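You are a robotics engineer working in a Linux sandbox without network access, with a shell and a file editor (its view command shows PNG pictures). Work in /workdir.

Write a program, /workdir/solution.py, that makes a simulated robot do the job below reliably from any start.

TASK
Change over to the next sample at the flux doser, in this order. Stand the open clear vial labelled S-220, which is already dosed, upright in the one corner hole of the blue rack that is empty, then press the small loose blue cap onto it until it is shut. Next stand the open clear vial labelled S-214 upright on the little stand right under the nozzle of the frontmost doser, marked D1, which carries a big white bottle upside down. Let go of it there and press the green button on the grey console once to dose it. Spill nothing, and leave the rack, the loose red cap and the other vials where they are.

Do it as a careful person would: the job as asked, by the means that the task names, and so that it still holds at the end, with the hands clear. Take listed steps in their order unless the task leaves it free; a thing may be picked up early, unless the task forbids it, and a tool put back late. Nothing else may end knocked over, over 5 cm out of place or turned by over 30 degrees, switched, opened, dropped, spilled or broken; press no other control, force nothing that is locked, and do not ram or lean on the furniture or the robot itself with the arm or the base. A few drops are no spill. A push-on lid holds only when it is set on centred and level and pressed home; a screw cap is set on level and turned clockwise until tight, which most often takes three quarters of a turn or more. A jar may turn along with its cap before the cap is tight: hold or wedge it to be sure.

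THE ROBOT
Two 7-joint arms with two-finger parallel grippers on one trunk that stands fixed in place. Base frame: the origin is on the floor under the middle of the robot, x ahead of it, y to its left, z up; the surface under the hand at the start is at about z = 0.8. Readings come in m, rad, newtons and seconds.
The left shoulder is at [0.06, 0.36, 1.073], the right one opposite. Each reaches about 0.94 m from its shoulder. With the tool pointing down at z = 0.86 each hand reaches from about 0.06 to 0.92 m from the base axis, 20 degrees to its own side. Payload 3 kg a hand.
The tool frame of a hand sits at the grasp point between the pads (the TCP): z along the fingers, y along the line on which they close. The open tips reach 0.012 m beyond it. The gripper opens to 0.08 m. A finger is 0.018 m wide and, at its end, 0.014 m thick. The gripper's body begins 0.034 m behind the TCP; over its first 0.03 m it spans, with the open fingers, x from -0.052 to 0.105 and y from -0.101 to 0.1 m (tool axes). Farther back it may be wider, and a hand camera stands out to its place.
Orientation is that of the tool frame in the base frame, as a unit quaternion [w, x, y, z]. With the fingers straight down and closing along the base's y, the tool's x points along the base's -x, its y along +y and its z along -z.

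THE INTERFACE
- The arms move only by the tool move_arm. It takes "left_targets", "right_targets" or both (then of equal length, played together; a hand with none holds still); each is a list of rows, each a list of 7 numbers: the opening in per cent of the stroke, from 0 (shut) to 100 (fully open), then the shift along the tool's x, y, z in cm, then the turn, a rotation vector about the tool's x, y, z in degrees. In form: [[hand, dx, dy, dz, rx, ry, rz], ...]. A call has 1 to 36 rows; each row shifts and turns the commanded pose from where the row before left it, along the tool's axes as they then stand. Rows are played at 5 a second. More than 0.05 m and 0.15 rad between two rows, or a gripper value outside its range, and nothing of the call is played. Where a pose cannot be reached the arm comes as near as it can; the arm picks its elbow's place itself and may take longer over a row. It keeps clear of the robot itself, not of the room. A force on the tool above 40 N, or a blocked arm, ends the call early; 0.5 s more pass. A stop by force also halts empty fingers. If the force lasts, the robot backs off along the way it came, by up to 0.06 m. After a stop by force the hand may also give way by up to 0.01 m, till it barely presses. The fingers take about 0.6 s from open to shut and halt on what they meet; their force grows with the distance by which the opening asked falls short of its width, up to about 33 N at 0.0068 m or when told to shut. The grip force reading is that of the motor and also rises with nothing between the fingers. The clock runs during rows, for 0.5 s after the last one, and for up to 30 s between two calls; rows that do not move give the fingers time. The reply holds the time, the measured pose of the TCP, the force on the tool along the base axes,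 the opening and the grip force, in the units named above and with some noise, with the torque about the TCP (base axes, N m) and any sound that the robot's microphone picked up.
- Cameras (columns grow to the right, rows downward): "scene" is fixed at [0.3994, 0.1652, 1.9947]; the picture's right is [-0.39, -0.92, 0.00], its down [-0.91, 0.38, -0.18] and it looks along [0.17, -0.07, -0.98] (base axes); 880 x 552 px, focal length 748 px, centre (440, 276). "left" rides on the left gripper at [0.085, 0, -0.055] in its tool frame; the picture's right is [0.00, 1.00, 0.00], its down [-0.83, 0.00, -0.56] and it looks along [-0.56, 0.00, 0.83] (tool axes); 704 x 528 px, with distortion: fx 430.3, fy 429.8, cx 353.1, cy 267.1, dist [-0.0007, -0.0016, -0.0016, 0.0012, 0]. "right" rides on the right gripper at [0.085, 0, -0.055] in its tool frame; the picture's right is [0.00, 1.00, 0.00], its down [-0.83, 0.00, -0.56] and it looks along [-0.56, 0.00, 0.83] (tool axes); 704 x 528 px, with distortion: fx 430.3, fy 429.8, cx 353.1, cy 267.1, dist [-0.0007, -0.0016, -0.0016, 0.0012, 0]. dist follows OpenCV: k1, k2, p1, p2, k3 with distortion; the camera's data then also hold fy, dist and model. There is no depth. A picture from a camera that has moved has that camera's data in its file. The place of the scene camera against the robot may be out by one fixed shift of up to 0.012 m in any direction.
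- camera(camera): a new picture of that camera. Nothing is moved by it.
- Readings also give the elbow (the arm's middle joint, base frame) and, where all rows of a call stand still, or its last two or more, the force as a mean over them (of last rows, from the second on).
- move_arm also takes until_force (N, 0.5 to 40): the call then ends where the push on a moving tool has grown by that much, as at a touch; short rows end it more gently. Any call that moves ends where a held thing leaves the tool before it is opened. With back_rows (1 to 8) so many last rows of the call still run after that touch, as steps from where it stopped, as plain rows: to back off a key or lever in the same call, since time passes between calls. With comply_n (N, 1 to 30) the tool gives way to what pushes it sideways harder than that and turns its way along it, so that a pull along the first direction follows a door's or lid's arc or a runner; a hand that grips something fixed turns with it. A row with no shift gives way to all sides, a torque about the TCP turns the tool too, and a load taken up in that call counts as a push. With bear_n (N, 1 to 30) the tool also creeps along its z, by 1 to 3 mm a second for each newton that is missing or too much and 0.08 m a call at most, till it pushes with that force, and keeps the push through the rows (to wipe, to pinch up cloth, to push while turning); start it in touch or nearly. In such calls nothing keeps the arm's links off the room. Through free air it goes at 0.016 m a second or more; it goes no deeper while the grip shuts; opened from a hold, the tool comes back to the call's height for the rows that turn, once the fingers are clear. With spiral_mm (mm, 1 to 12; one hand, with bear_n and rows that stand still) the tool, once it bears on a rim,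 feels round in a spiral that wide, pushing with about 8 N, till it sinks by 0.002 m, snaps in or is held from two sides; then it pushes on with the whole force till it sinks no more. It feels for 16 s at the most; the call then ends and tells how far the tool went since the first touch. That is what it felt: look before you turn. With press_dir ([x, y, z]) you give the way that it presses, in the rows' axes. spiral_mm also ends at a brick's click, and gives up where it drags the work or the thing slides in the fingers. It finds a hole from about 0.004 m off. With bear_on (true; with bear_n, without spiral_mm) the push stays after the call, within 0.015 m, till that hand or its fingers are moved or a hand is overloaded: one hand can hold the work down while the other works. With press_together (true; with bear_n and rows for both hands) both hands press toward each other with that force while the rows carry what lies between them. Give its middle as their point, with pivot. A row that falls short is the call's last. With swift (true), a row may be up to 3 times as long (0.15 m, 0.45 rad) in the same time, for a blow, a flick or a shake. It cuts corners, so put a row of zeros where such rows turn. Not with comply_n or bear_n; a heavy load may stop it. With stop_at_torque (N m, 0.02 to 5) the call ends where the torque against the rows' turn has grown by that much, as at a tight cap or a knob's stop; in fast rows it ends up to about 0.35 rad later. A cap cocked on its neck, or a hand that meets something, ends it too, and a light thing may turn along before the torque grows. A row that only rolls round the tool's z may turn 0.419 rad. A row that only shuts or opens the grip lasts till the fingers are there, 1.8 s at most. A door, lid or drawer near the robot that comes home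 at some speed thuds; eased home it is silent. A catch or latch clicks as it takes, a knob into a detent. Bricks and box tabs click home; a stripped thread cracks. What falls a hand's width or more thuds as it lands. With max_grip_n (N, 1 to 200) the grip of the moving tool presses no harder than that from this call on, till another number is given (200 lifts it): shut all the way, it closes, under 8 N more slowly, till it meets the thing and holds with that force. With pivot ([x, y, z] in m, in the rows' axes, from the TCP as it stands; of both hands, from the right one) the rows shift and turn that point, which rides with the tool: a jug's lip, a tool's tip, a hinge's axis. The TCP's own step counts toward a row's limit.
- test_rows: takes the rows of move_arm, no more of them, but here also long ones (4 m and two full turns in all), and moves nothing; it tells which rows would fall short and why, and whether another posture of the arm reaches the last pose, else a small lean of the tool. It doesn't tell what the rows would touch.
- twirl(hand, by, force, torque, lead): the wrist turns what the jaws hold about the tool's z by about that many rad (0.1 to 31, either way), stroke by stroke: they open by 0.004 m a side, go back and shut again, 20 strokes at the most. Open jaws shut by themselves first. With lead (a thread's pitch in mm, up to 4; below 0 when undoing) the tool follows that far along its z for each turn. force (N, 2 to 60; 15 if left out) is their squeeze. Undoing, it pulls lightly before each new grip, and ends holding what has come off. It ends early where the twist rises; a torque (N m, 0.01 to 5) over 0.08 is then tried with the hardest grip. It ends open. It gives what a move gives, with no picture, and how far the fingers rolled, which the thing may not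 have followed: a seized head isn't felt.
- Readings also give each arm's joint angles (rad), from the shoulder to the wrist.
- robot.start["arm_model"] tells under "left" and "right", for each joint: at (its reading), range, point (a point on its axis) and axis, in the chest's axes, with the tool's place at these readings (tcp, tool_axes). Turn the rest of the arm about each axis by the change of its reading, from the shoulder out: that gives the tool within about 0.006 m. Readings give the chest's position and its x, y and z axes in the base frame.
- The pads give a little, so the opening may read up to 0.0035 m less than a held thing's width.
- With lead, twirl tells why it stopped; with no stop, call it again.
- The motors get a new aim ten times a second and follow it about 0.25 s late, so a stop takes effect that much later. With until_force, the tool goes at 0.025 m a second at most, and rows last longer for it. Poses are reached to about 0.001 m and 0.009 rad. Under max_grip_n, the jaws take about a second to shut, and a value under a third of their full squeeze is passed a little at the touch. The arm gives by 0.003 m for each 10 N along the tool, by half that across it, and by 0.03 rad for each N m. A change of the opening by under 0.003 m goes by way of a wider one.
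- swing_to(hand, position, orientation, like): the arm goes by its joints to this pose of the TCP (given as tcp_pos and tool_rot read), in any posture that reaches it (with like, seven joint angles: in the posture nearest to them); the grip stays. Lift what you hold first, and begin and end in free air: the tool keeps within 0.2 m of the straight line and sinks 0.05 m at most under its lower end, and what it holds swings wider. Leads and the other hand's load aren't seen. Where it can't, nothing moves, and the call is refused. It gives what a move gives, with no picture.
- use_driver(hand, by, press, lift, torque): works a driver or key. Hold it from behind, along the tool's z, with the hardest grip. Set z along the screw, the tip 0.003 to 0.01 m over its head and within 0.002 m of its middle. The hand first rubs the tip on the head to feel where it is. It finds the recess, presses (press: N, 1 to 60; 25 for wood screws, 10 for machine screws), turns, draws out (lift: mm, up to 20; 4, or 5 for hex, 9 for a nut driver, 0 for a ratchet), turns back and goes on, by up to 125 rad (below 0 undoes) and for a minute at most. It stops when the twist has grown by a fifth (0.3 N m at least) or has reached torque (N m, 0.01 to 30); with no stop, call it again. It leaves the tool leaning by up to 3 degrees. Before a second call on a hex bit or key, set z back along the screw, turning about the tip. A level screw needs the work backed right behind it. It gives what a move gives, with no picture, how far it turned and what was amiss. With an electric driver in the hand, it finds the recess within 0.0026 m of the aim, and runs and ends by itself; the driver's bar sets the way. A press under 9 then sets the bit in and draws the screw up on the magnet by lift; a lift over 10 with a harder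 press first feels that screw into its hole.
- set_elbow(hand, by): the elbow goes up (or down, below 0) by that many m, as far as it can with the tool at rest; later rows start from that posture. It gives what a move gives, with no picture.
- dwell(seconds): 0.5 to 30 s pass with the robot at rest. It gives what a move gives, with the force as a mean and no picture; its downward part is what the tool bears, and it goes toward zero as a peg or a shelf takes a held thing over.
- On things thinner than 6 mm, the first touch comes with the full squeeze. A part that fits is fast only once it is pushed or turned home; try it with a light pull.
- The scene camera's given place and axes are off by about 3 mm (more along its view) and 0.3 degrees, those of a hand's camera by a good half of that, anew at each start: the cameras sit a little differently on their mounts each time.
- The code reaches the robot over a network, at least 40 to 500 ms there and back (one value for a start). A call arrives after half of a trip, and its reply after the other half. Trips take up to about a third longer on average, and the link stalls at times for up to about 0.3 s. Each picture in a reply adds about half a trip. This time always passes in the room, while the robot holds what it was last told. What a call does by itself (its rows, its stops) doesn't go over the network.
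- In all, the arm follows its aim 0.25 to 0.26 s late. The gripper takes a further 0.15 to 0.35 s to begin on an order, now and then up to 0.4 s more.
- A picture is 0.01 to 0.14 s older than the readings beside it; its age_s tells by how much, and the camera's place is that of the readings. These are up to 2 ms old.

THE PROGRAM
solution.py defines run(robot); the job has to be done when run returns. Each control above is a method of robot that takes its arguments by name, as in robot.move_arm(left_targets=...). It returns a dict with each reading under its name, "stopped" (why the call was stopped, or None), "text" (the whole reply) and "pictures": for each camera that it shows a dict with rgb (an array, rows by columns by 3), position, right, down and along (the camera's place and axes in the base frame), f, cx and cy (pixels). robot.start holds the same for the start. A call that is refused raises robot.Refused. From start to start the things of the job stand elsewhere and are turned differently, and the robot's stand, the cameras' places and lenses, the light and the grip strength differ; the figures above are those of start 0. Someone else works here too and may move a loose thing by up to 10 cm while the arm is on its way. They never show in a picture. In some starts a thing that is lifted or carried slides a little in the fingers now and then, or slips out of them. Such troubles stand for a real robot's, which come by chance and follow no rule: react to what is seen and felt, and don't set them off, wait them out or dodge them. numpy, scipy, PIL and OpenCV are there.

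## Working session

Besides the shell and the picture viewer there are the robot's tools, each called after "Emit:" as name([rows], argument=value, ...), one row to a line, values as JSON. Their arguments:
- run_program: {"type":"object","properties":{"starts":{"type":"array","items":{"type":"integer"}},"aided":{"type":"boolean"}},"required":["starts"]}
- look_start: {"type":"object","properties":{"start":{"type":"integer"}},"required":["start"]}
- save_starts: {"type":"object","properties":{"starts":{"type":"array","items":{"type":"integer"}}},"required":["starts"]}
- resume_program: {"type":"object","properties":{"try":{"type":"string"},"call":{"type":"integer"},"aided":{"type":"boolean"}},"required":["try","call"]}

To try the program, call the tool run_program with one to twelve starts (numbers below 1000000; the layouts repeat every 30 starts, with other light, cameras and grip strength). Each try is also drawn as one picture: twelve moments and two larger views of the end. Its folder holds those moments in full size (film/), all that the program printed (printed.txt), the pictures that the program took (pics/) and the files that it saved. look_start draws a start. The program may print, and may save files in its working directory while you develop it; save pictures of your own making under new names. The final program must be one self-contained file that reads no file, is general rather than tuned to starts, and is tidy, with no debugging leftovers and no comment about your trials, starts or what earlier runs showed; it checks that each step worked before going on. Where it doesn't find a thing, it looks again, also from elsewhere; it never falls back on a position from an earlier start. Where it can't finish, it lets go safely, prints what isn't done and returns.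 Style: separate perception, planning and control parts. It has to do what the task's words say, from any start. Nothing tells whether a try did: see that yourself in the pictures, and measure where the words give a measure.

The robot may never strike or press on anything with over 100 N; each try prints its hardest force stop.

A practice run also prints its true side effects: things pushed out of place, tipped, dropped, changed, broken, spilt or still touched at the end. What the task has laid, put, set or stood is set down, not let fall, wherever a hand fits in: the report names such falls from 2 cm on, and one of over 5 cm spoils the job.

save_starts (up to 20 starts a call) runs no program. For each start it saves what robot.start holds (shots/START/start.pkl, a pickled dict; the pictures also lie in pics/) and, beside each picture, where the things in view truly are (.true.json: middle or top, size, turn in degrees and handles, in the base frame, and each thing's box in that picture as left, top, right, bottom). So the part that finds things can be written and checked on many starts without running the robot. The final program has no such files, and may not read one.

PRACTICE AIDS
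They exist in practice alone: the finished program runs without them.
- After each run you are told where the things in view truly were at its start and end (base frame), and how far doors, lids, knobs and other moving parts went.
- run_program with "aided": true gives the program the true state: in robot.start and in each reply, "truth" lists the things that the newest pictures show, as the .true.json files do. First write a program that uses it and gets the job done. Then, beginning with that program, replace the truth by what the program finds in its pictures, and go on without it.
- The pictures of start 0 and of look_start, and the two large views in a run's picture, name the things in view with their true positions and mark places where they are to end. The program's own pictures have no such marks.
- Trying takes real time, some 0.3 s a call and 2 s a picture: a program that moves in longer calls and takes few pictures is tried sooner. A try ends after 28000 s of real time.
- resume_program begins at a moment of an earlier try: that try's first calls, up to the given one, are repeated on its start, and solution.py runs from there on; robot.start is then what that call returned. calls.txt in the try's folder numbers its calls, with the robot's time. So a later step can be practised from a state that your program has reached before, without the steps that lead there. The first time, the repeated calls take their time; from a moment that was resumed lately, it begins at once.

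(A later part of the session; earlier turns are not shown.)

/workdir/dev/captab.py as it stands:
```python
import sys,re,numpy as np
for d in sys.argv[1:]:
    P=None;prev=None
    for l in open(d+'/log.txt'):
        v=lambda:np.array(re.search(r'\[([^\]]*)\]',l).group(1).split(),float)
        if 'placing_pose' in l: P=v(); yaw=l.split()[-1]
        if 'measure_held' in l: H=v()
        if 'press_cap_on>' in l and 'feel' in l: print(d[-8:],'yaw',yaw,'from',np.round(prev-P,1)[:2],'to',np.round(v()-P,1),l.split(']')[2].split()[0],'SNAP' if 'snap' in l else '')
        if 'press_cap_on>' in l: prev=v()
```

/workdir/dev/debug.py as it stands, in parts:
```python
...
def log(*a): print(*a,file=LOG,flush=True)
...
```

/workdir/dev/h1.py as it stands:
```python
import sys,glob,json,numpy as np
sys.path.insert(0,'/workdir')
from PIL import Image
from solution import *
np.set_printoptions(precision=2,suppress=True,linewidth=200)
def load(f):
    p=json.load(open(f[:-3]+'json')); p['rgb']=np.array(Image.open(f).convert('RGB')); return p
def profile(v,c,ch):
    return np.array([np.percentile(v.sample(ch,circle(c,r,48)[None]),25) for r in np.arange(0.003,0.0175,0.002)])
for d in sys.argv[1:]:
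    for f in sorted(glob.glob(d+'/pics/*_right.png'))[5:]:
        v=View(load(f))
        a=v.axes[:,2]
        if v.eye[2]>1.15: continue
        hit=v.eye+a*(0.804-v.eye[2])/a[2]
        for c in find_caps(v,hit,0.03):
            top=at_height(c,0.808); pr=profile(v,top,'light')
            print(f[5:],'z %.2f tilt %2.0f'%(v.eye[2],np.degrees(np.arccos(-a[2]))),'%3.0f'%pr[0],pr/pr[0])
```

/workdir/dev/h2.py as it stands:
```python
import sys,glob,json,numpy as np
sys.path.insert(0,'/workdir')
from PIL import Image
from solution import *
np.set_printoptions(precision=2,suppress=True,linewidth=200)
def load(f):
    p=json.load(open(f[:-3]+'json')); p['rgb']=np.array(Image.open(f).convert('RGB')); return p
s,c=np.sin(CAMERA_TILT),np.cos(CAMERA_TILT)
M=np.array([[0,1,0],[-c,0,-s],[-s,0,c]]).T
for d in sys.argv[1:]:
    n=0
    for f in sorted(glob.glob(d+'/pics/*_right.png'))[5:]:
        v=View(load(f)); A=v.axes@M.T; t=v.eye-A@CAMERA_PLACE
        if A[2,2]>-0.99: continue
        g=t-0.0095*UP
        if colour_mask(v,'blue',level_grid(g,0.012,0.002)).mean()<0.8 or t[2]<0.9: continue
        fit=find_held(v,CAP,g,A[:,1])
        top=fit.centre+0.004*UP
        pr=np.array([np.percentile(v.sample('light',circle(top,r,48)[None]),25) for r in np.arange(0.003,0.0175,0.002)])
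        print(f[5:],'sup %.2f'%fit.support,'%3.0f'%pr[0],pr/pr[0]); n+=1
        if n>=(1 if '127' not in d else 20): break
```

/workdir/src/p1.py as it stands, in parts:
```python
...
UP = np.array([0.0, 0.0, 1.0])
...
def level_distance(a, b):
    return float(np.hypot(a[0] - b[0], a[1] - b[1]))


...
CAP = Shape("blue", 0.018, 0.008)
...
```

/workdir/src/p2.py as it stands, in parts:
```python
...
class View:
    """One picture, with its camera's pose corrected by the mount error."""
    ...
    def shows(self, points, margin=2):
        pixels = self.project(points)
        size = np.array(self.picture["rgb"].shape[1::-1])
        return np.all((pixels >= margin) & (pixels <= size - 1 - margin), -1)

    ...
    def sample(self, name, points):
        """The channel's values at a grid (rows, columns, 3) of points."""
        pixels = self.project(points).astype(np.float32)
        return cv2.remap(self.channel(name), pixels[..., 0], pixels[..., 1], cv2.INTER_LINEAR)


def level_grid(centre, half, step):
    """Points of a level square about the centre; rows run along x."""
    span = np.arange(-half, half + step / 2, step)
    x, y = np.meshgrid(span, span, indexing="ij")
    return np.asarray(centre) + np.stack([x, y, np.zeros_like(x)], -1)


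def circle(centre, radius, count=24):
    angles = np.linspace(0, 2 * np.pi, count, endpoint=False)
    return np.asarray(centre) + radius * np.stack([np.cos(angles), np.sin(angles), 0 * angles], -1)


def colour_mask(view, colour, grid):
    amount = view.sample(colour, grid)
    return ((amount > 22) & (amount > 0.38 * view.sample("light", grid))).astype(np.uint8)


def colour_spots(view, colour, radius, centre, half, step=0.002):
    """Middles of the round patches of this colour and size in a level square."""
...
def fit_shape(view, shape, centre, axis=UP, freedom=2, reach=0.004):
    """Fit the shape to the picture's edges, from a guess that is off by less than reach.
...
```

Emit:
run_program(starts=[12,7,22,1,16], aided=true)

```text
start 12: the program ran to its end; ended at 391 s after 179 calls; force stops 0; side effects: none; picture: runs/027_start12/film.png
truly, at the start (base frame, m): dosed sample vial middle [0.283, -0.113, 0.831], turned -180.0 degrees; corner blue rack well top [0.45, -0.298, 0.804], turned -90.0 degrees; sample vial middle [0.408, -0.172, 0.835], turned -90.0 degrees; first doser stand top [0.706, 0.32, 0.995], turned -90.0 degrees; dose button middle [0.529, 0.022, 0.856], slid to -0.0 (shut 0.0, open 0.004); dosing cap middle [0.706, 0.32, 1.286], turned -90.0 degrees; front mixer clamp middle [0.471, 0.434, 1.268], turned to 0.0 degrees (shut 0.0, open 155.0); front mixer cup middle [0.481, 0.433, 1.206], turned to 0.0 degrees (shut 0.0, open 360.0); flux bottle middle [0.706, 0.32, 1.431], turned -90.0 degrees; dosing cap middle [0.855, 0.31, 1.286], turned -90.0 degrees; doser dial middle [0.529, 0.142, 0.86], turned to 0.0 degrees (shut 0.0, open 135.0); extraction switch middle [0.529, 0.21, 0.86], turned to 60.0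 degrees (shut 0.0, open 60.0); flux bottle middle [0.855, 0.31, 1.431], turned -90.0 degrees; jar lid middle [0.422, -0.39, 0.859], turned -90.0 degrees; grams dial middle [0.529, 0.078, 0.86], turned to 0.0 degrees (shut 0.0, open 100.0); main switch middle [0.61, 0.21, 0.859], turned to 90.0 degrees (shut 0.0, open 90.0)
truly, at the end (base frame, m): dosed sample vial middle [0.45, -0.298, 0.835], turned 142.0 degrees; sample vial middle [0.408, -0.172, 0.835], turned -90.0 degrees; first doser stand top [0.706, 0.32, 0.995], turned -90.0 degrees; dose button middle [0.529, 0.022, 0.856], slid to -0.0 (shut 0.0, open 0.004); vial cap middle [0.45, -0.298, 0.865], turned -50.0 degrees; vial cap middle [0.408, -0.298, 0.865], turned -90.0 degrees; rejected sample vial middle [0.408, -0.298, 0.835], turned -90.0 degrees; vial cap middle [0.408, -0.214, 0.865], turned -90.0 degrees; jar lid middle [0.422, -0.39, 0.859], turned -90.0 degrees; small vial rack middle [0.429, -0.235, 0.821], turned -90.0 degrees; blank vial middle [0.45, -0.214, 0.835], turned -90.0 degrees; sample vial middle [0.408, -0.214, 0.835], turned -90.0 degrees; iron ore jar middle [0.422, -0.39, 0.831], turned -90.0 degrees; blank vial middle [0.45, -0.172, 0.835], turned -90.0 degrees; bench scale tare button middle [0.526, -0.405, 0.819], slid to -0.0 (shut 0.0, open 0.002); steel sample cup middle [0.557, -0.19, 0.82], turned -90.0 degrees
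truly, parts that move: dose button slides from 0 (shut) to 4 (open) mm: -0 at the start, -0 to -0 on the way, -0 at the end; front mixer clamp turns from 0 (shut) to 155 (open) degrees: 0 at the start, 0 to 0 on the way, 0 at the end; front mixer cup turns from 0 (shut) to 360 (open) degrees: 0 at the start, 0 to 0 on the way, 0 at the end; doser dial turns from 0 (shut) to 135 (open) degrees: 0 at the start, 0 to 0 on the way, 0 at the end; extraction switch turns from 0 (shut) to 60 (open) degrees: 60 at the start, 60 to 60 on the way, 60 at the end; grams dial turns from 0 (shut) to 100 (open) degrees: 0 at the start, 0 to 0 on the way, 0 at the end; main switch turns from 0 (shut) to 90 (open) degrees: 90 at the start, 90 to 90 on the way, 90 at the end; reset switch turns from 0 (shut) to 60 (open) degrees: 60 at the start, 60 to 60 on the way, 60 at the end
Trouble: test drop.
Trouble: test drop.
Trouble: test drop.
capped

start 7: the program ran to its end; ended at 453 s after 187 calls; force stops 0; side effects: sample/cap was dropped, not set down; picture: runs/027_start7/film.png
truly, at the start (base frame, m): dosed sample vial middle [0.581, -0.197, 0.831], turned 118.0 degrees; corner blue rack well top [0.693, -0.285, 0.804], turned 175.0 degrees; sample vial middle [0.823, -0.255, 0.835], turned 175.0 degrees; first doser stand top [0.856, 0.319, 0.995], turned -90.0 degrees; dose button middle [0.679, 0.022, 0.856], slid to -0.0 (shut 0.0, open 0.004); front mixer clamp middle [0.621, 0.434, 1.268], turned to 0.0 degrees (shut 0.0, open 155.0); front mixer cup middle [0.632, 0.433, 1.206], turned to 0.0 degrees (shut 0.0, open 360.0); dosing cap middle [0.856, 0.319, 1.286], turned -90.0 degrees; flux bottle middle [0.856, 0.319, 1.431], turned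 -90.0 degrees; vial cap middle [0.697, -0.243, 0.865], turned 175.0 degrees
truly, at the end (base frame, m): dosed sample vial middle [0.695, -0.284, 0.835], turned 162.0 degrees; corner blue rack well top [0.693, -0.285, 0.804], turned 175.0 degrees; sample vial middle [0.823, -0.255, 0.835], turned 175.0 degrees; first doser stand top [0.856, 0.319, 0.995], turned -90.0 degrees; dose button middle [0.679, 0.022, 0.856], slid to -0.0 (shut 0.0, open 0.004); vial cap middle [0.695, -0.284, 0.865], turned -63.0 degrees; vial cap middle [0.697, -0.243, 0.865], turned 175.0 degrees; rejected sample vial middle [0.697, -0.243, 0.835], turned 175.0 degrees; vial cap middle [0.781, -0.251, 0.865], turned 175.0 degrees; small vial rack middle [0.758, -0.27, 0.821], turned 175.0 degrees; blank vial middle [0.777, -0.293, 0.835], turned 175.0 degrees; sample vial middle [0.781, -0.251, 0.835], turned 175.0 degrees; blank vial middle [0.819, -0.297, 0.835], turned 175.0 degrees; iron ore jar middle [0.801, -0.39, 0.831], turned -90.0 degrees; rear mixer button middle [0.679, -0.074, 0.856], slid to -0.0 (shut 0.0, open 0.004); emergency stop button middle [0.76, -0.07, 0.874], slid to 0.0 (shut 0.0, open 0.008)
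truly, parts that move: dose button slides from 0 (shut) to 4 (open) mm: -0 at the start, -0 to -0 on the way, -0 at the end; front mixer clamp turns from 0 (shut) to 155 (open) degrees: 0 at the start, 0 to 0 on the way, 0 at the end; front mixer cup turns from 0 (shut) to 360 (open) degrees: 0 at the start, 0 to 0 on the way, 0 at the end; front mixer button slides from 0 (shut) to 4 (open) mm: -0 at the start, -0 to -0 on the way, -0 at the end; grams dial turns from 0 (shut) to 100 (open) degrees: 0 at the start, 0 to 0 on the way, 0 at the end; rear mixer button slides from 0 (shut) to 4 (open) mm: -0 at the start, -0 to -0 on the way, -0 at the end; doser dial turns from 0 (shut) to 135 (open) degrees: 0 at the start, 0 to 0 on the way, 0 at the end; emergency stop button slides from 0 (shut) to 8 (open) mm: 0 at the start, 0 to 0 on the way, 0 at the end
Trouble: test drop.
Trouble: test drop.
Trouble: the right hand was stopped: stopped in row 10 (right hand): the held thing left the tool; the commanded pose is now the measured one.
Trouble: test drop.
capped

start 22: the program ran to its end; ended at 795 s after 405 calls; force stops 0; side effects: none; picture: runs/027_start22/film.png
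truly, at the start (base frame, m): dosed sample vial middle [0.539, -0.091, 0.831], turned 70.0 degrees; corner blue rack well top [0.687, -0.348, 0.804], turned -90.0 degrees; sample vial middle [0.645, -0.222, 0.835], turned -90.0 degrees; first doser stand top [0.956, 0.27, 0.995], turned -90.0 degrees; dose button middle [0.779, -0.028, 0.856], slid to -0.0 (shut 0.0, open 0.004); front mixer cup middle [0.731, 0.383, 1.206], turned to 0.0 degrees (shut 0.0, open 360.0); front mixer clamp middle [0.721, 0.384, 1.268], turned to 0.0 degrees (shut 0.0, open 155.0); vial cap middle [0.62, 0.05, 0.804], turned -90.0 degrees; extraction switch middle [0.779, 0.16, 0.86], turned to 60.0 degrees (shut 0.0, open 60.0); vial cap middle [0.645, -0.264, 0.865], turned -90.0 degrees; doser dial middle [0.779, 0.092, 0.86], turned to 0.0 degrees (shut 0.0, open 135.0); vial cap middle [0.645, -0.348, 0.865], turned -90.0 degrees; reset switch middle [0.771, 0.228, 0.86], turned to 60.0 degrees (shut 0.0, open 60.0); grams dial middle [0.779, 0.028, 0.86], turned to 0.0 degrees (shut 0.0, open 100.0)
truly, at the end (base frame, m): dosed sample vial middle [0.689, -0.349, 0.835], turned 42.0 degrees; sample vial middle [0.645, -0.222, 0.835], turned -90.0 degrees; first doser stand top [0.956, 0.27, 0.995], turned -90.0 degrees; dose button middle [0.779, -0.028, 0.856], slid to -0.0 (shut 0.0, open 0.004); vial cap middle [0.645, -0.348, 0.865], turned -90.0 degrees; vial cap middle [0.645, -0.264, 0.865], turned -90.0 degrees; rejected sample vial middle [0.645, -0.348, 0.835], turned -90.0 degrees; jar lid middle [0.659, -0.44, 0.859], turned -90.0 degrees; sample vial middle [0.645, -0.264, 0.835], turned -90.0 degrees; vial cap middle [0.623, -0.418, 0.806], turned -70.0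 degrees; iron ore jar middle [0.659, -0.44, 0.831], turned -90.0 degrees; small vial rack middle [0.666, -0.285, 0.821], turned -90.0 degrees; jar lid middle [0.659, -0.525, 0.859], turned -90.0 degrees; blank vial middle [0.687, -0.264, 0.835], turned -90.0 degrees; blank vial middle [0.687, -0.222, 0.835], turned -90.0 degrees; limestone jar middle [0.659, -0.525, 0.831], turned -90.0 degrees
truly, parts that move: dose button slides from 0 (shut) to 4 (open) mm: -0 at the start, -0 to -0 on the way, -0 at the end; front mixer cup turns from 0 (shut) to 360 (open) degrees: 0 at the start, 0 to 0 on the way, 0 at the end; front mixer clamp turns from 0 (shut) to 155 (open) degrees: 0 at the start, 0 to 0 on the way, 0 at the end; extraction switch turns from 0 (shut) to 60 (open) degrees: 60 at the start, 60 to 60 on the way, 60 at the end; doser dial turns from 0 (shut) to 135 (open) degrees: 0 at the start, 0 to 0 on the way, 0 at the end; reset switch turns from 0 (shut) to 60 (open) degrees: 60 at the start, 60 to 60 on the way, 60 at the end; grams dial turns from 0 (shut) to 100 (open) degrees: 0 at the start, 0 to 0 on the way, 0 at the end; front mixer button slides from 0 (shut) to 4 (open) mm: -0 at the start, -0 to -0 on the way, -0 at the end
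Trouble: the right hand was stopped: stopped in row 10 (right hand): the held thing left the tool; the commanded pose is now the measured one.
Trouble: the right hand was stopped: stopped in row 13 (right hand): the held thing left the tool; the commanded pose is now the measured one.
Trouble: test drop.
Trouble: test drop.
Trouble: test drop.
Trouble: the cap does not snap on.
Trouble: the cap does not snap on.
Trouble: the cap does not snap on.
Trouble: the right hand was stopped: stopped in row 15 (right hand): the held thing left the tool; the commanded pose is now the measured one.
FAILED cap_dosed_vial

start 1: the program ran to its end; ended at 257 s after 119 calls; force stops 0; side effects: sample/cap was dropped, not set down; picture: runs/027_start1/film.png
truly, at the start (base frame, m): dosed sample vial middle [0.619, -0.063, 0.831], turned -84.0 degrees; corner blue rack well top [0.742, -0.345, 0.804], turned -81.0 degrees; sample vial middle [0.682, -0.227, 0.835], turned -81.0 degrees; first doser stand top [0.856, 0.32, 0.995], turned -90.0 degrees; dose button middle [0.679, 0.022, 0.856], slid to -0.0 (shut 0.0, open 0.004); front mixer clamp middle [0.621, 0.434, 1.268], turned to 0.0 degrees (shut 0.0, open 155.0); front mixer cup middle [0.632, 0.433, 1.206], turned to 0.0 degrees (shut 0.0, open 360.0); dosing cap middle [0.856, 0.32, 1.286], turned -90.0 degrees; extraction switch middle [0.679, 0.21, 0.86], turned to 60.0 degrees (shut 0.0, open 60.0); reset switch middle [0.671, 0.278, 0.86], turned to 60.0 degrees (shut 0.0, open 60.0); flux bottle middle [0.856, 0.32, 1.431], turned -90.0 degrees; doser dial middle [0.679, 0.142, 0.86], turned to 0.0 degrees (shut 0.0, open 135.0); grams dial middle [0.679, 0.078, 0.86], turned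 to 0.0 degrees (shut 0.0, open 100.0); vial cap middle [0.688, -0.269, 0.865], turned -81.0 degrees; vial cap middle [0.701, -0.351, 0.865], turned -81.0 degrees; main switch middle [0.76, 0.21, 0.859], turned to 90.0 degrees (shut 0.0, open 90.0)
truly, at the end (base frame, m): dosed sample vial middle [0.742, -0.345, 0.835], turned -82.0 degrees; corner blue rack well top [0.743, -0.345, 0.804], turned -81.0 degrees; sample vial middle [0.682, -0.227, 0.835], turned -81.0 degrees; first doser stand top [0.856, 0.32, 0.995], turned -90.0 degrees; dose button middle [0.679, 0.022, 0.856], slid to -0.0 (shut 0.0, open 0.004); vial cap middle [0.742, -0.345, 0.865], turned -174.0 degrees; vial cap middle [0.701, -0.351, 0.865], turned -81.0 degrees; rejected sample vial middle [0.701, -0.351, 0.835], turned -81.0 degrees; jar lid middle [0.809, -0.39, 0.859], turned -90.0 degrees; vial cap middle [0.688, -0.269, 0.865], turned -81.0 degrees; small vial rack middle [0.712, -0.286, 0.821], turned -81.0 degrees; blank vial middle [0.73, -0.262, 0.835], turned -81.0 degrees; iron ore jar middle [0.809, -0.39, 0.831], turned -90.0 degrees; sample vial middle [0.688, -0.269, 0.835], turned -81.0 degrees; blank vial middle [0.723, -0.221, 0.835], turned -81.0 degrees; jar lid middle [0.809, -0.475, 0.859], turned -90.0 degrees
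truly, parts that move: dose button slides from 0 (shut) to 4 (open) mm: -0 at the start, -0 to -0 on the way, -0 at the end; front mixer clamp turns from 0 (shut) to 155 (open) degrees: 0 at the start, 0 to 0 on the way, 0 at the end; front mixer cup turns from 0 (shut) to 360 (open) degrees: 0 at the start, 0 to 0 on the way, 0 at the end; extraction switch turns from 0 (shut) to 60 (open) degrees: 60 at the start, 60 to 60 on the way, 60 at the end; reset switch turns from 0 (shut) to 60 (open) degrees: 60 at the start, 60 to 60 on the way, 60 at the end; doser dial turns from 0 (shut) to 135 (open) degrees: 0 at the start, 0 to 0 on the way, 0 at the end; grams dial turns from 0 (shut) to 100 (open) degrees: 0 at the start, 0 to 0 on the way, 0 at the end; main switch turns from 0 (shut) to 90 (open) degrees: 90 at the start, 90 to 90 on the way, 90 at the end
Trouble: test drop.
Trouble: test drop.
Trouble: test drop.
capped

start 16: the program ran to its end; ended at 324 s after 161 calls; force stops 1, the hardest at 40 N; side effects: sample/cap was dropped, not set down; picture: runs/027_start16/film.png
truly, at the start (base frame, m): dosed sample vial middle [0.364, -0.139, 0.831], turned -178.0 degrees; corner blue rack well top [0.534, -0.348, 0.804], turned -90.0 degrees; sample vial middle [0.492, -0.222, 0.835], turned -90.0 degrees; first doser stand top [0.756, 0.27, 0.995], turned -90.0 degrees; dose button middle [0.579, -0.028, 0.856], slid to -0.0 (shut 0.0, open 0.004); front mixer cup middle [0.532, 0.383, 1.206], turned to 0.0 degrees (shut 0.0, open 360.0); front mixer clamp middle [0.521, 0.384, 1.268], turned to 0.0 degrees (shut 0.0, open 155.0); vial cap middle [0.492, -0.264, 0.865], turned -90.0 degrees; vial cap middle [0.492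, -0.348, 0.865], turned -90.0 degrees; main switch middle [0.66, 0.16, 0.859], turned to 90.0 degrees (shut 0.0, open 90.0); extraction switch middle [0.579, 0.16, 0.86], turned to 60.0 degrees (shut 0.0, open 60.0); reset switch middle [0.571, 0.228, 0.86], turned to 60.0 degrees (shut 0.0, open 60.0); doser dial middle [0.579, 0.092, 0.86], turned to 0.0 degrees (shut 0.0, open 135.0); sample vial middle [0.492, -0.264, 0.835], turned -90.0 degrees; rejected sample vial middle [0.492, -0.348, 0.835], turned -90.0 degrees; blank vial middle [0.534, -0.264, 0.835], turned -90.0 degrees
truly, at the end (base frame, m): dosed sample vial middle [0.535, -0.349, 0.835], turned 147.0 degrees; corner blue rack well top [0.534, -0.348, 0.804], turned -90.0 degrees; sample vial middle [0.492, -0.222, 0.835], turned -90.0 degrees; first doser stand top [0.756, 0.27, 0.995], turned -90.0 degrees; dose button middle [0.579, -0.028, 0.856], slid to -0.0 (shut 0.0, open 0.004); vial cap middle [0.535, -0.349, 0.865], turned -98.0 degrees; vial cap middle [0.492, -0.348, 0.865], turned -90.0 degrees; rejected sample vial middle [0.492, -0.348, 0.835], turned -90.0 degrees; vial cap middle [0.492, -0.264, 0.865], turned -90.0 degrees; jar lid middle [0.506, -0.44, 0.859], turned -90.0 degrees; small vial rack middle [0.513, -0.285, 0.821], turned -90.0 degrees; blank vial middle [0.534, -0.264, 0.835], turned -90.0 degrees; sample vial middle [0.492, -0.264, 0.835], turned -90.0 degrees; iron ore jar middle [0.506, -0.44, 0.831], turned -90.0 degrees; blank vial middle [0.534, -0.222, 0.835], turned -90.0 degrees; bench scale tare button middle [0.61, -0.455, 0.819], slid to -0.0 (shut 0.0, open 0.002)
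truly, parts that move: dose button slides from 0 (shut) to 4 (open) mm: -0 at the start, -0 to -0 on the way, -0 at the end; front mixer cup turns from 0 (shut) to 360 (open) degrees: 0 at the start, 0 to 0 on the way, 0 at the end; front mixer clamp turns from 0 (shut) to 155 (open) degrees: 0 at the start, 0 to 0 on the way, 0 at the end; main switch turns from 0 (shut) to 90 (open) degrees: 90 at the start, 90 to 90 on the way, 90 at the end; extraction switch turns from 0 (shut) to 60 (open) degrees: 60 at the start, 60 to 60 on the way, 60 at the end; reset switch turns from 0 (shut) to 60 (open) degrees: 60 at the start, 60 to 60 on the way, 60 at the end; doser dial turns from 0 (shut) to 135 (open) degrees: 0 at the start, 0 to 0 on the way, 0 at the end; rear mixer button slides from 0 (shut) to 4 (open) mm: -0 at the start, -0 to -0 on the way, -0 at the end
Trouble: test drop.
Trouble: test drop.
Trouble: test drop.
capped
```

```bash
cd /workdir && for s in 12 7 22 1 16; do echo == $s; grep -h "TROUBLE\|shows_hollow\|T vial cap\|room " runs/027_start$s/log.txt | grep -v "0.865)" | sed 's/     T vial cap//; s/ *shows_hollow/H/; s/TROUBLE/!/; s/the right hand was stopped: stopped in//; s/ *room/room/' | cut -c1-40 | tr '\n' ';'; echo; done; python dev/captab.py runs/027_start22; grep -B8 -A3 "40 N\|force on the tool" runs/027_start16/log.txt | cut -c1-250 | head -40
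```

```text
== 12
 (0.37, -0.05, 0.804) 0; (0.37, 0.1, 0.804) 0;room 79.5;room 18.2;room 24.2;! test drop; (0.428, -0.014, 0.804) 0;room 13.2;! test drop; (0.395, -0.037, 0.804) 180;room 13.3;! test drop; (0.382, -0.066, 0.804) 180;room 12.7; (0.382, -0.067, 0.951) 180;H True; (0.358, -0.019, 0.804) 0;room 41.0; (0.359, -0.02, 0.95) 0;H False;room 19.0; (0.45, -0.298, 0.917) 0; (0.451, -0.298, 0.916) 0; (0.451, -0.298, 0.916) 1;
== 7
 (0.52, -0.05, 0.804) 0; (0.52, 0.1, 0.804) 0;room 72.0;room 12.0;room 48.0;! test drop; (0.508, -0.072, 0.804) 180;room 71.2;! test drop; (0.516, -0.063, 0.804) 180;room 58.4;!  row 10 (right hand): the held thing l; (0.516, -0.064, 0.804) 180;room 59.2;! test drop; (0.543, -0.037, 0.804) 180;room 22.0; (0.544, -0.036, 0.951) 180;H True; (0.51, -0.077, 0.804) 0;room 73.0; (0.509, -0.074, 0.947) 0;H False;room 12.4; (0.695, -0.286, 0.917) 1;
== 22
 (0.62, 0.05, 0.804) 0; (0.62, -0.1, 0.804) 0;room 109.1;room 21.5;room 12.2;!  row 10 (right hand): the held thing l; (0.621, -0.101, 0.804) 0;room 14.8;!  row 13 (right hand): the held thing l; (0.624, -0.127, 0.804) 0;room 12.8;! test drop; (0.613, -0.138, 0.804) 180;room 13.5;! test drop; (0.596, -0.139, 0.804) 180;room 14.3;! test drop; (0.623, -0.14, 0.804) 180;room 12.9; (0.623, -0.142, 0.953) 179;H False;room 22.5; (0.688, -0.348, 0.908) 179; (0.687, -0.349, 0.91) 180; (0.686, -0.348, 0.911) 180; (0.686, -0.349, 0.911) 179; (0.687, -0.348, 0.911) 179; (0.686, -0.348, 0.91) 179; (0.687, -0.349, 0.911) 179;! the cap does not snap on; (0.622, -0.141, 0.896) 179; (0.622, -0.142, 0.804) 180;room 13.4; (0.623, -0.142, 0.95) 180;H False;room 22.5; (0.685, -0.348, 0.915) 180; (0.686, -0.348, 0.914) 180; (0.687, -0.348, 0.916) 180; (0.688, -0.348, 0.914) 179; (0.688, -0.348, 0.914) 180; (0.687, -0.35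, 0.915) 180; (0.687, -0.349, 0.916) 179;! the cap does not snap on; (0.622, -0.144, 0.899) 180;room 12.7; (0.622, -0.139, 0.949) 180;H False;room 22.5; (0.687, -0.351, 0.91) 179; (0.685, -0.348, 0.91) 179; (0.688, -0.347, 0.91) 180; (0.688, -0.347, 0.912) 180; (0.686, -0.349, 0.91) 180; (0.687, -0.35, 0.91) 179; (0.688, -0.348, 0.911) 180; (0.688, -0.349, 0.911) 180;! the cap does not snap on;!  row 15 (right hand): the held thing l;
== 1
 (0.52, -0.05, 0.804) 0; (0.52, 0.1, 0.804) 0;room 10.4;room 18.7;room 48.8;! test drop; (0.492, -0.085, 0.804) 180;room 93.1;! test drop; (0.496, -0.082, 0.804) 0;room 87.8;! test drop; (0.54, -0.045, 0.804) 0;room 29.8; (0.539, -0.046, 0.952) 1;H False;room 19.5; (0.742, -0.345, 0.914) 0;
== 16
 (0.42, -0.1, 0.804) 0; (0.42, 0.05, 0.804) 0;room 94.3;room 21.3;room 20.8;! test drop; (0.43, -0.097, 0.804) 180;room 17.4;! test drop; (0.448, -0.093, 0.804) 180;room 16.3;! test drop; (0.442, -0.096, 0.804) 0;room 14.4; (0.441, -0.096, 0.953) 0;H False;room 21.4; (0.532, -0.346, 0.915) 1; (0.533, -0.347, 0.917) 0; (0.531, -0.348, 0.914) 0; (0.534, -0.348, 0.916) 0;
_start22 yaw 1 from [ 0.2 -0.2] to [0.7 0.4 5.1] 2.5 
_start22 yaw 1 from [-0.1  0.1] to [0.9 0.3 4.9] 2.5 
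_start22 yaw 1 from [-0.3  0.3] to [-0.1 -0.2  4.6] 2.5 
_start22 yaw 1 from [-0.1  0.2] to [-0.1  0.6  4.9] 2.5 
_start22 yaw 1 from [0.  0.1] to [-0.4  0.8  5.1] 2.5 
_start22 yaw 1 from [-0.7  0.2] to [-0.6  0.3  5. ] 2.5 
_start22 yaw 1 from [0.4 0.3] to [0.3 1.1 5. ] 2.5 
_start22 yaw 1 from [ 0.2 -0.2] to [0.3 0.6 5.1] 2.5 
_start22 yaw 1 from [-0.2 -0.4] to [ 1.8 -1.3  5.2] 2.5 
_start22 yaw 1 from [-0.1 -0.4] to [ 0.2 -0.5  4.9] 2.5 
_start22 yaw 1 from [-0.6 -0.2] to [-0.2  0.   5.2] 2.5 
_start22 yaw 1 from [0.6 0.9] to [-0.1  0.2  4.9] 2.5 
_start22 yaw 1 from [0.1 0.6] to [0.3 1.  5.2] 2.5 
_start22 yaw 1 from [-0.3  0.2] to [0.  0.4 4.9] 2.5 
_start22 yaw 1 from [0.2 0.6] to [1.6 0.2 4.8] 2.5 
_start22 yaw 1 from [ 0.4 -0.3] to [-0.6  0.5  5. ] 2.5 
_start22 yaw 1 from [ 0.3 -0.3] to [ 1.1 -0.6  4.6] 2.5 
_start22 yaw 1 from [-0.2 -0.4] to [-0.5 -0.9  5.1] 2.5 
_start22 yaw 1 from [-0.7 -0.9] to [ 0.6 -1.8  4.5] 2.5 
_start22 yaw 1 from [-0.3 -0.1] to [ 1.3 -0.9  5.2] 2.5 
_start22 yaw 1 from [-0.2  0.3] to [-1.2  0.8  5. ] 2.5 
_start22 yaw 1 from [-0.2 -0.5] to [-1.1 -0.5  5.1] 2.5 
_start22 yaw 1 from [ 0.3 -0.1] to [-0.6 -0.5  5.1] 2.5 
_start22 yaw 1 from [-0.1  0.2] to [-0.1  0.2  4.9] 2.5 
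     room 17.4
142.2 pick_cap>pick>pick>travel>move r 18 [430.7 -96.6 863.3] w 79.3 F [ 0.5 -0.3 -0.2]  
  pic 18 right
   find_caps [430.4 -96.4 804. ]
144.4 cap_dosed_vial>pick_cap>pick>pick>set_opening r 2 [430.8 -96.7 863.4] w 52.5 F [-0.2  0.7 -0.7]  
146.6 pick_cap>pick>pick>trim>move r 7 [432.  -98.1 834.4] w 52.5 F [ 0.5 -0.4  0.6]  
147.7 pick_cap>pick>pick>trim>move r 2 [430.7 -96.  835.6] w 52.5 F [ 0.7  0.  -0.2]  
149.3 pick_cap>pick>pick>lower>feel r 4 [430.8 -96.1 819.9] w 52.5 F [ 0.1 -0.4 -0.2] 3 
151.2 pick_cap>pick>pick>lower>feel r 5 [429.1 -95.7 812.5] w 52.5 F [-0.1 -0.1  0.4] 2.5 stopped in row 5 (right hand): the force on the tool passed its limit at 40 N (the readings are from after the stop); the commanded pose is now the measured one
152.4 pick_cap>pick>pick>trim>move r 2 [430.2 -96.  812.4] w 52.5 F [0.1 0.6 0.1]  
153.6 pick_cap>pick>pick>trim>move r 2 [430.3 -96.  813.4] w 52.5 F [-0.1  0.   0.7]  
155.8 cap_dosed_vial>pick_cap>pick>pick>grip r 3 [430.3 -95.9 813.4] w 35.5 F [-1.  -1.1  0.2]  
```

```bash
cd /workdir && grep -h "measure_held\|shows_hollow\|TROUBLE\|press_cap_on>travel\|pick>grip\|pick>move" runs/027_start22/log.txt | sed 's/succeeds>//; s/cap_dosed_vial>//; s/pick_cap>//' | cut -c1-150 | tail -48; python dev/h1.py runs/027_* runs/026_* | awk '{print}' | cut -c1-110; python dev/h2.py runs/027_start22
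```

```text
306.3 pick>pick>move r 13 [ 595.4 -137.5  959.4] w 35.9 F [0.2 0.2 0.6]  
309.0 pick>move r 10 [ 595.7 -137.7  930.3] w 35.9 F [-0.1  0.4 -0.4]  
TROUBLE test drop
349.8 pick>pick>grip r 3 [ 623.4 -141.5  813.3] w 36.0 F [0.7 0.  0.2]  
353.2 pick>pick>move r 13 [ 623.  -141.9  961.9] w 36.0 F [ 0.2 -0.7 -0.6]  
   measure_held Fit [-0.3 -0.9  9.5] axis [ -1.2   0.4 -57.3] sup 0.94
   shows_hollow False
358.4 press_cap_on>travel>move r 17 [ 689.  -347.8  921.5] w 35.1 F [0.2 0.7 0.5]  
   measure_held Fit [ 0.5 -0.9 13.7] axis [ -1.4  -0.1 -57.3] sup 0.99
   measure_held Fit [ 0.6 -0.9 13.8] axis [ -1.4  -0.1 -57.3] sup 0.99
   measure_held Fit [ 0.6 -0.8 14.2] axis [ -1.4  -0.  -57.3] sup 0.99
   measure_held Fit [ 0.3 -1.  14.1] axis [ -1.4   0.  -57.3] sup 0.99
   measure_held Fit [ 0.4 -1.3 13.9] axis [ -1.3  -0.1 -57.3] sup 0.99
   measure_held Fit [ 0.7 -1.1 13.9] axis [ -1.3  -0.1 -57.3] sup 1.00
   measure_held Fit [ 0.3 -1.2 13.9] axis [ -1.3  -0.  -57.3] sup 1.00
   measure_held Fit [ 0.4 -1.  13.9] axis [ -1.4   0.1 -57.3] sup 1.00
TROUBLE the cap does not snap on
   measure_held Fit [ 0.6 -0.9 13.8] axis [ -1.6   0.2 -57.3] sup 0.83
507.9 pick>pick>grip r 3 [ 622.  -142.9  813.9] w 35.7 F [ 0.5 -0.4 -0.2]  
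511.3 pick>pick>move r 13 [ 622.6 -141.5  959.7] w 35.7 F [ 0.1 -0.8 -0.3]  
   measure_held Fit [-0.8 -0.9  9.6] axis [ -0.6  -0.2 -57.3] sup 0.94
   shows_hollow False
516.5 press_cap_on>travel>move r 17 [ 685. -348.  925.] w 35.7 F [-0.1  0.9 -0.3]  
   measure_held Fit [-0.3 -0.9  9.6] axis [ -0.8  -0.2 -57.3] sup 1.00
   measure_held Fit [-0.2 -0.9  9.7] axis [ -0.8  -0.3 -57.3] sup 1.00
   measure_held Fit [-0.1 -1.1  9.4] axis [ -0.9  -0.3 -57.3] sup 1.00
   measure_held Fit [-0.4 -0.7  9.7] axis [ -0.7  -0.1 -57.3] sup 1.00
   measure_held Fit [-0.2 -0.8  9.5] axis [ -0.8  -0.3 -57.3] sup 1.00
   measure_held Fit [-0.3 -0.7  9.5] axis [ -0.9  -0.2 -57.3] sup 1.00
   measure_held Fit [-0.4 -0.8  9.8] axis [ -0.8  -0.2 -57.3] sup 1.00
   measure_held Fit [-0.4 -0.9  9.7] axis [ -0.8  -0.2 -57.3] sup 1.00
TROUBLE the cap does not snap on
   measure_held Fit [-0.6 -0.8  9.3] axis [ -0.8  -0.2 -57.3] sup 0.90
678.3 pick>pick>grip r 3 [ 621.6 -142.6  813.6] w 35.7 F [0.4 0.7 0.6]  
681.7 pick>pick>move r 13 [ 622.1 -138.9  961.9] w 35.4 F [-0.3 -0.1  0.4]  
   measure_held Fit [-0.8 -1.  13.5] axis [ -1.   -0.2 -57.3] sup 0.90
   shows_hollow False
686.9 press_cap_on>travel>move r 17 [ 687. -351.  923.] w 35.4 F [-0.2 -0.2  0.3]  
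   measure_held Fit [-0.5 -0.5 13.6] axis [ -1.1  -0.1 -57.3] sup 0.99
   measure_held Fit [-0.6 -0.9 13.4] axis [ -1.1  -0.2 -57.3] sup 0.99
   measure_held Fit [-0.2 -0.9 13.6] axis [ -1.1  -0.1 -57.3] sup 0.99
   measure_held Fit [-0.4 -0.6 13.2] axis [ -1.2  -0.2 -57.3] sup 1.00
   measure_held Fit [-0.4 -0.9 13.5] axis [ -1.    0.  -57.3] sup 0.99
   measure_held Fit [-0.4 -0.9 13.3] axis [ -1.3  -0.  -57.3] sup 1.00
   measure_held Fit [-0.3 -1.2 13.4] axis [ -1.2   0.  -57.3] sup 0.99
   measure_held Fit [-0.8 -0.6 13.3] axis [ -1.2  -0.1 -57.3] sup 0.99
TROUBLE the cap does not snap on
TROUBLE the right hand was stopped: stopped in row 15 (right hand): the held thing left the tool; the commanded pose is now the measured one
027_start1/pics/052_right.png z 1.09 tilt  0  82 [1.   0.99 1.   1.   1.   0.99 0.98 0.94]
027_start1/pics/055_right.png z 0.92 tilt 34  82 [1.   1.   0.99 0.99 0.99 0.98 0.96 0.92]
027_start1/pics/079_right.png z 1.08 tilt  0  86 [1.   0.95 0.92 0.87 0.73 0.56 0.39 0.97]
027_start1/pics/081_right.png z 0.92 tilt 34  66 [1.   0.94 0.8  0.62 0.49 0.44 0.43 0.97]
027_start1/pics/102_right.png z 1.09 tilt  0  99 [1.   1.   0.99 0.99 0.99 0.99 0.97 0.92]
027_start1/pics/104_right.png z 0.92 tilt 34  81 [1.   1.   1.   0.98 0.96 0.95 0.95 0.9 ]
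027_start1/pics/125_right.png z 1.08 tilt  0  72 [1.   1.   0.99 0.99 0.98 0.97 0.93 0.89]
027_start1/pics/127_right.png z 0.92 tilt 34  80 [1.   1.   1.   0.99 0.99 0.99 0.98 0.92]
027_start12/pics/055_right.png z 1.09 tilt  0  77 [1.   1.   1.   0.99 0.99 0.99 0.97 0.93]
027_start12/pics/082_right.png z 1.08 tilt  0  84 [1.   1.   0.99 0.99 0.99 0.99 0.98 0.94]
027_start12/pics/107_right.png z 1.09 tilt  0  70 [1.   0.91 0.87 0.81 0.65 0.49 0.35 1.01]
027_start12/pics/109_right.png z 0.92 tilt 34  59 [1.   0.96 0.83 0.62 0.51 0.4  0.35 1.03]
027_start12/pics/131_right.png z 1.09 tilt  0  68 [1.   0.93 0.9  0.84 0.66 0.5  0.39 1.02]
027_start12/pics/133_right.png z 0.92 tilt 34  56 [1.   0.96 0.79 0.59 0.48 0.38 0.33 1.12]
027_start12/pics/169_right.png z 1.09 tilt  0  76 [1.   0.99 0.99 0.99 0.99 0.98 0.97 0.92]
027_start16/pics/055_right.png z 1.08 tilt  0  98 [1.   1.   1.   1.   1.   1.   0.99 0.95]
027_start16/pics/057_right.png z 0.92 tilt 34  83 [1.   0.99 0.99 0.99 0.98 0.97 0.96 0.92]
027_start16/pics/082_right.png z 0.92 tilt 35  83 [1.   0.93 0.8  0.63 0.5  0.4  0.44 0.85]
027_start16/pics/108_right.png z 0.92 tilt 34  85 [1.   0.94 0.82 0.63 0.5  0.43 0.45 0.87]
027_start16/pics/132_right.png z 1.08 tilt  0  99 [1.   1.   1.   1.01 1.01 1.   0.99 0.94]
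027_start16/pics/134_right.png z 0.92 tilt 34  95 [1.   1.   1.   0.99 0.98 0.97 0.96 0.92]
027_start22/pics/056_right.png z 1.09 tilt  1  73 [1.   0.99 0.98 0.98 0.98 0.97 0.95 0.91]
027_start22/pics/059_right.png z 0.92 tilt 34  76 [1.   0.98 0.97 0.96 0.94 0.94 0.93 0.92]
027_start22/pics/084_right.png z 1.08 tilt  0  78 [1.   0.99 0.99 0.98 0.99 0.98 0.96 0.92]
027_start22/pics/086_right.png z 0.92 tilt 34  75 [1.   0.99 0.97 0.95 0.95 0.94 0.93 0.93]
027_start22/pics/109_right.png z 1.08 tilt  0  74 [1.   1.   0.99 1.   0.99 0.99 0.99 0.97]
027_start22/pics/112_right.png z 0.92 tilt 34  63 [1.   1.   1.01 1.01 1.   1.   1.01 0.98]
027_start22/pics/163_right.png z 0.92 tilt 34  60 [1.   0.98 0.9  0.77 0.63 0.49 0.46 0.55]
027_start22/pics/276_right.png z 0.92 tilt 34  68 [1.   0.92 0.84 0.7  0.56 0.46 0.45 0.64]
027_start22/pics/370_right.png z 0.92 tilt 34  63 [1.   0.94 0.84 0.68 0.54 0.47 0.44 0.61]
027_start7/pics/057_right.png z 1.09 tilt  0  89 [1.   1.   0.99 0.99 0.99 0.98 0.96 0.91]
027_start7/pics/060_right.png z 0.92 tilt 34  88 [1.   1.   0.99 1.   1.   0.99 0.98 0.92]
027_start7/pics/086_right.png z 1.08 tilt  0  99 [1.   0.95 0.92 0.85 0.72 0.54 0.39 0.93]
027_start7/pics/089_right.png z 0.92 tilt 34  81 [1.   0.96 0.83 0.68 0.56 0.45 0.46 0.99]
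027_start7/pics/113_right.png z 1.09 tilt  0  76 [1.   0.93 0.88 0.81 0.67 0.49 0.42 0.95]
027_start7/pics/115_right.png z 0.92 tilt 34  93 [1.   0.96 0.84 0.7  0.57 0.43 0.46 0.98]
027_start7/pics/135_right.png z 1.08 tilt  0  91 [1.   0.95 0.91 0.86 0.76 0.59 0.45 0.91]
027_start7/pics/137_right.png z 0.92 tilt 34  91 [1.   0.97 0.86 0.71 0.59 0.44 0.45 1.03]
027_start7/pics/159_right.png z 1.08 tilt  0  98 [1.   0.95 0.92 0.86 0.74 0.58 0.43 0.88]
027_start7/pics/162_right.png z 0.92 tilt 34  80 [1.   0.97 0.87 0.71 0.57 0.47 0.47 1.02]
027_start7/pics/204_right.png z 1.09 tilt  0 107 [1.   1.   1.   0.99 1.   0.99 0.98 0.96]
027_start7/pics/206_right.png z 0.92 tilt 34 101 [1.   1.   0.99 0.98 0.97 0.96 0.95 0.91]
026_start10/pics/053_right.png z 1.08 tilt  0  82 [1.   0.99 0.99 0.99 0.99 0.99 0.97 0.9 ]
026_start10/pics/056_right.png z 0.92 tilt 34  67 [1.   1.   1.   1.   0.99 0.98 0.97 0.81]
026_start10/pics/100_right.png z 1.09 tilt  0  71 [1.   0.94 0.93 0.88 0.71 0.56 0.43 0.98]
026_start10/pics/103_right.png z 0.92 tilt 34  54 [1.   0.9  0.74 0.55 0.44 0.43 0.45 1.02]
026_start10/pics/143_right.png z 1.08 tilt  0  76 [1.   1.   1.   1.   1.   1.   0.97 0.89]
026_start10/pics/145_right.png z 0.92 tilt 34  58 [1.   0.99 0.98 0.97 0.97 0.96 0.94 0.82]
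027_start22/pics/195_right.png sup 0.94  29 [1.   0.78 0.74 0.75 0.74 0.66 0.6  0.93]
```

```bash
cd /workdir && cat > dev/h4.py <<'E'
import sys,glob,pickle,numpy as np
sys.path.insert(0,'/workdir')
src=''.join(open(f'/workdir/src/{p}.py').read() for p in('p1','p2','p2b','p3','p4','p5')); exec(src)
np.set_printoptions(precision=2,suppress=True,linewidth=200)
import re
from PIL import Image
tiles=[]
for d in sys.argv[1:]:
    V=pickle.load(open(d+'/views.pkl','rb'))
    m=[l for l in open(d+'/log.txt') if 'find_mount' in l][0]; mount=np.array(re.search(r'\[([^\]]*)\]',m).group(1).split(),float)/1000
    for i,w in enumerate(V):
        v=View(w['pic'],mount)
        if w['side']!='right' or v.axes[2,2]>-0.99: continue
        for t in w['truth'] or []:
            c=np.array(t.get('centre',[0,0,0]))
            if t['name']=='vial cap' and c[2]<0.81 and colour_mask(v,'blue',level_grid(c,0.004,0.002)).mean()>0.5 and v.shows(circle(c,0.02)).all():
                sp=colour_spots(v,'blue',CAP.radius,c,0.03); f=[fit_shape(v,CAP,s) for s in sp]
                cc=f[0].centre if f else c
                pr=np.array([np.percentile(v.sample('light',circle(cc+0.004*UP,r,48)[None]),25) for r in (0.003,0.011,0.013,0.014,0.015)])
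                if t['tilt']>90 or not f or f[0].support<0.7: print(d[5:],i,'tilt',t['tilt'],'z %.2f off %.2f'%(v.eye[2],level_distance(v.eye,c)),'sup',['%.2f'%x.support for x in f],'err',[np.round(1000*(x.centre-c))[:2] for x in f],'%3.0f'%pr[0],pr[1:]/pr[0])
                else: tiles.append(pr[1:]/pr[0])
print('upright min',np.min(tiles,0),len(tiles))
E
python dev/h4.py runs/027_* runs/026_*
```

```text
027_start1 7 tilt 0 z 1.09 off 0.10 sup ['0.61'] err [array([-0., -1.])] 131 [0.99 0.99 0.98 0.95]
027_start1 16 tilt 180 z 1.24 off 0.05 sup ['0.96'] err [array([-1., -0.])]  76 [0.7  0.54 0.51 0.49]
027_start1 17 tilt 180 z 1.08 off 0.00 sup ['0.92'] err [array([-1., -1.])]  86 [0.73 0.56 0.45 0.39]
027_start12 20 tilt 180 z 1.25 off 0.10 sup ['0.99'] err [array([1., 1.])]  63 [0.69 0.53 0.53 0.45]
027_start12 21 tilt 180 z 1.09 off 0.00 sup ['0.90'] err [array([1., 0.])]  70 [0.66 0.49 0.4  0.36]
027_start12 24 tilt 180 z 1.25 off 0.07 sup ['1.00'] err [array([ 1., -0.])]  70 [0.69 0.55 0.54 0.48]
027_start12 25 tilt 180 z 1.09 off 0.01 sup ['0.97'] err [array([ 1., -1.])]  68 [0.68 0.5  0.46 0.4 ]
027_start16 16 tilt 180 z 1.24 off 0.08 sup ['0.92'] err [array([ 1., -0.])]  92 [0.76 0.63 0.59 0.56]
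027_start16 17 tilt 180 z 1.08 off 0.00 sup ['0.67'] err [array([ 0., -0.])]  89 [0.74 0.58 0.49 0.42]
027_start16 20 tilt 180 z 1.25 off 0.10 sup ['0.94'] err [array([-0.,  0.])]  85 [0.73 0.64 0.6  0.58]
027_start16 21 tilt 180 z 1.08 off 0.00 sup ['0.83'] err [array([-1.,  0.])] 101 [0.71 0.56 0.45 0.39]
027_start22 24 tilt 180 z 1.24 off 0.04 sup ['0.99'] err [array([-0., -1.])]  84 [0.81 0.64 0.58 0.56]
027_start22 25 tilt 180 z 1.08 off 0.00 sup ['0.99'] err [array([ 0., -1.])]  68 [0.76 0.58 0.49 0.42]
027_start22 28 tilt 180 z 1.24 off 0.04 sup ['1.00'] err [array([-1., -1.])]  87 [0.75 0.6  0.55 0.48]
027_start22 29 tilt 180 z 1.08 off 0.00 sup ['1.00'] err [array([-1., -1.])]  82 [0.76 0.57 0.5  0.44]
027_start22 32 tilt 180 z 1.24 off 0.05 sup ['0.99'] err [array([-0., -2.])]  82 [0.8  0.66 0.6  0.54]
027_start22 33 tilt 180 z 1.08 off 0.00 sup ['0.99'] err [array([ 0., -2.])]  73 [0.75 0.55 0.48 0.44]
027_start22 45 tilt 180 z 1.08 off 0.15 sup ['0.64'] err [array([-1., -1.])]  76 [0.54 0.25 0.2  0.22]
027_start22 46 tilt 180 z 1.24 off 0.04 sup ['0.99'] err [array([-1., -1.])]  81 [0.78 0.63 0.59 0.54]
027_start22 47 tilt 180 z 1.08 off 0.00 sup ['0.96'] err [array([-0., -1.])]  64 [0.76 0.53 0.49 0.44]
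027_start7 16 tilt 180 z 1.25 off 0.06 sup ['0.89'] err [array([-0.,  1.])] 104 [0.71 0.57 0.54 0.52]
027_start7 17 tilt 180 z 1.08 off 0.00 sup ['0.81'] err [array([-0.,  1.])]  99 [0.71 0.54 0.44 0.39]
027_start7 20 tilt 180 z 1.24 off 0.06 sup ['0.94'] err [array([0., 1.])] 108 [0.74 0.6  0.55 0.51]
027_start7 21 tilt 180 z 1.08 off 0.00 sup ['0.82'] err [array([1., 1.])]  76 [0.67 0.48 0.45 0.41]
027_start7 24 tilt 180 z 1.24 off 0.06 sup ['0.94'] err [array([-1.,  2.])]  95 [0.71 0.56 0.55 0.5 ]
027_start7 25 tilt 180 z 1.08 off 0.01 sup ['0.71'] err [array([-0.,  1.])]  91 [0.75 0.59 0.5  0.45]
027_start7 28 tilt 180 z 1.25 off 0.10 sup ['0.97'] err [array([0., 1.])]  90 [0.7  0.58 0.57 0.49]
027_start7 29 tilt 180 z 1.08 off 0.00 sup ['0.75'] err [array([1., 1.])]  97 [0.77 0.6  0.52 0.46]
026_start10 16 tilt 180 z 1.25 off 0.07 sup ['0.89'] err [array([-0., -1.])]  66 [0.7  0.57 0.56 0.55]
026_start10 17 tilt 180 z 1.09 off 0.00 sup ['0.61'] err [array([-0., -1.])]  71 [0.7  0.56 0.47 0.43]
upright min [0.98 0.97 0.96 0.94] 39
```

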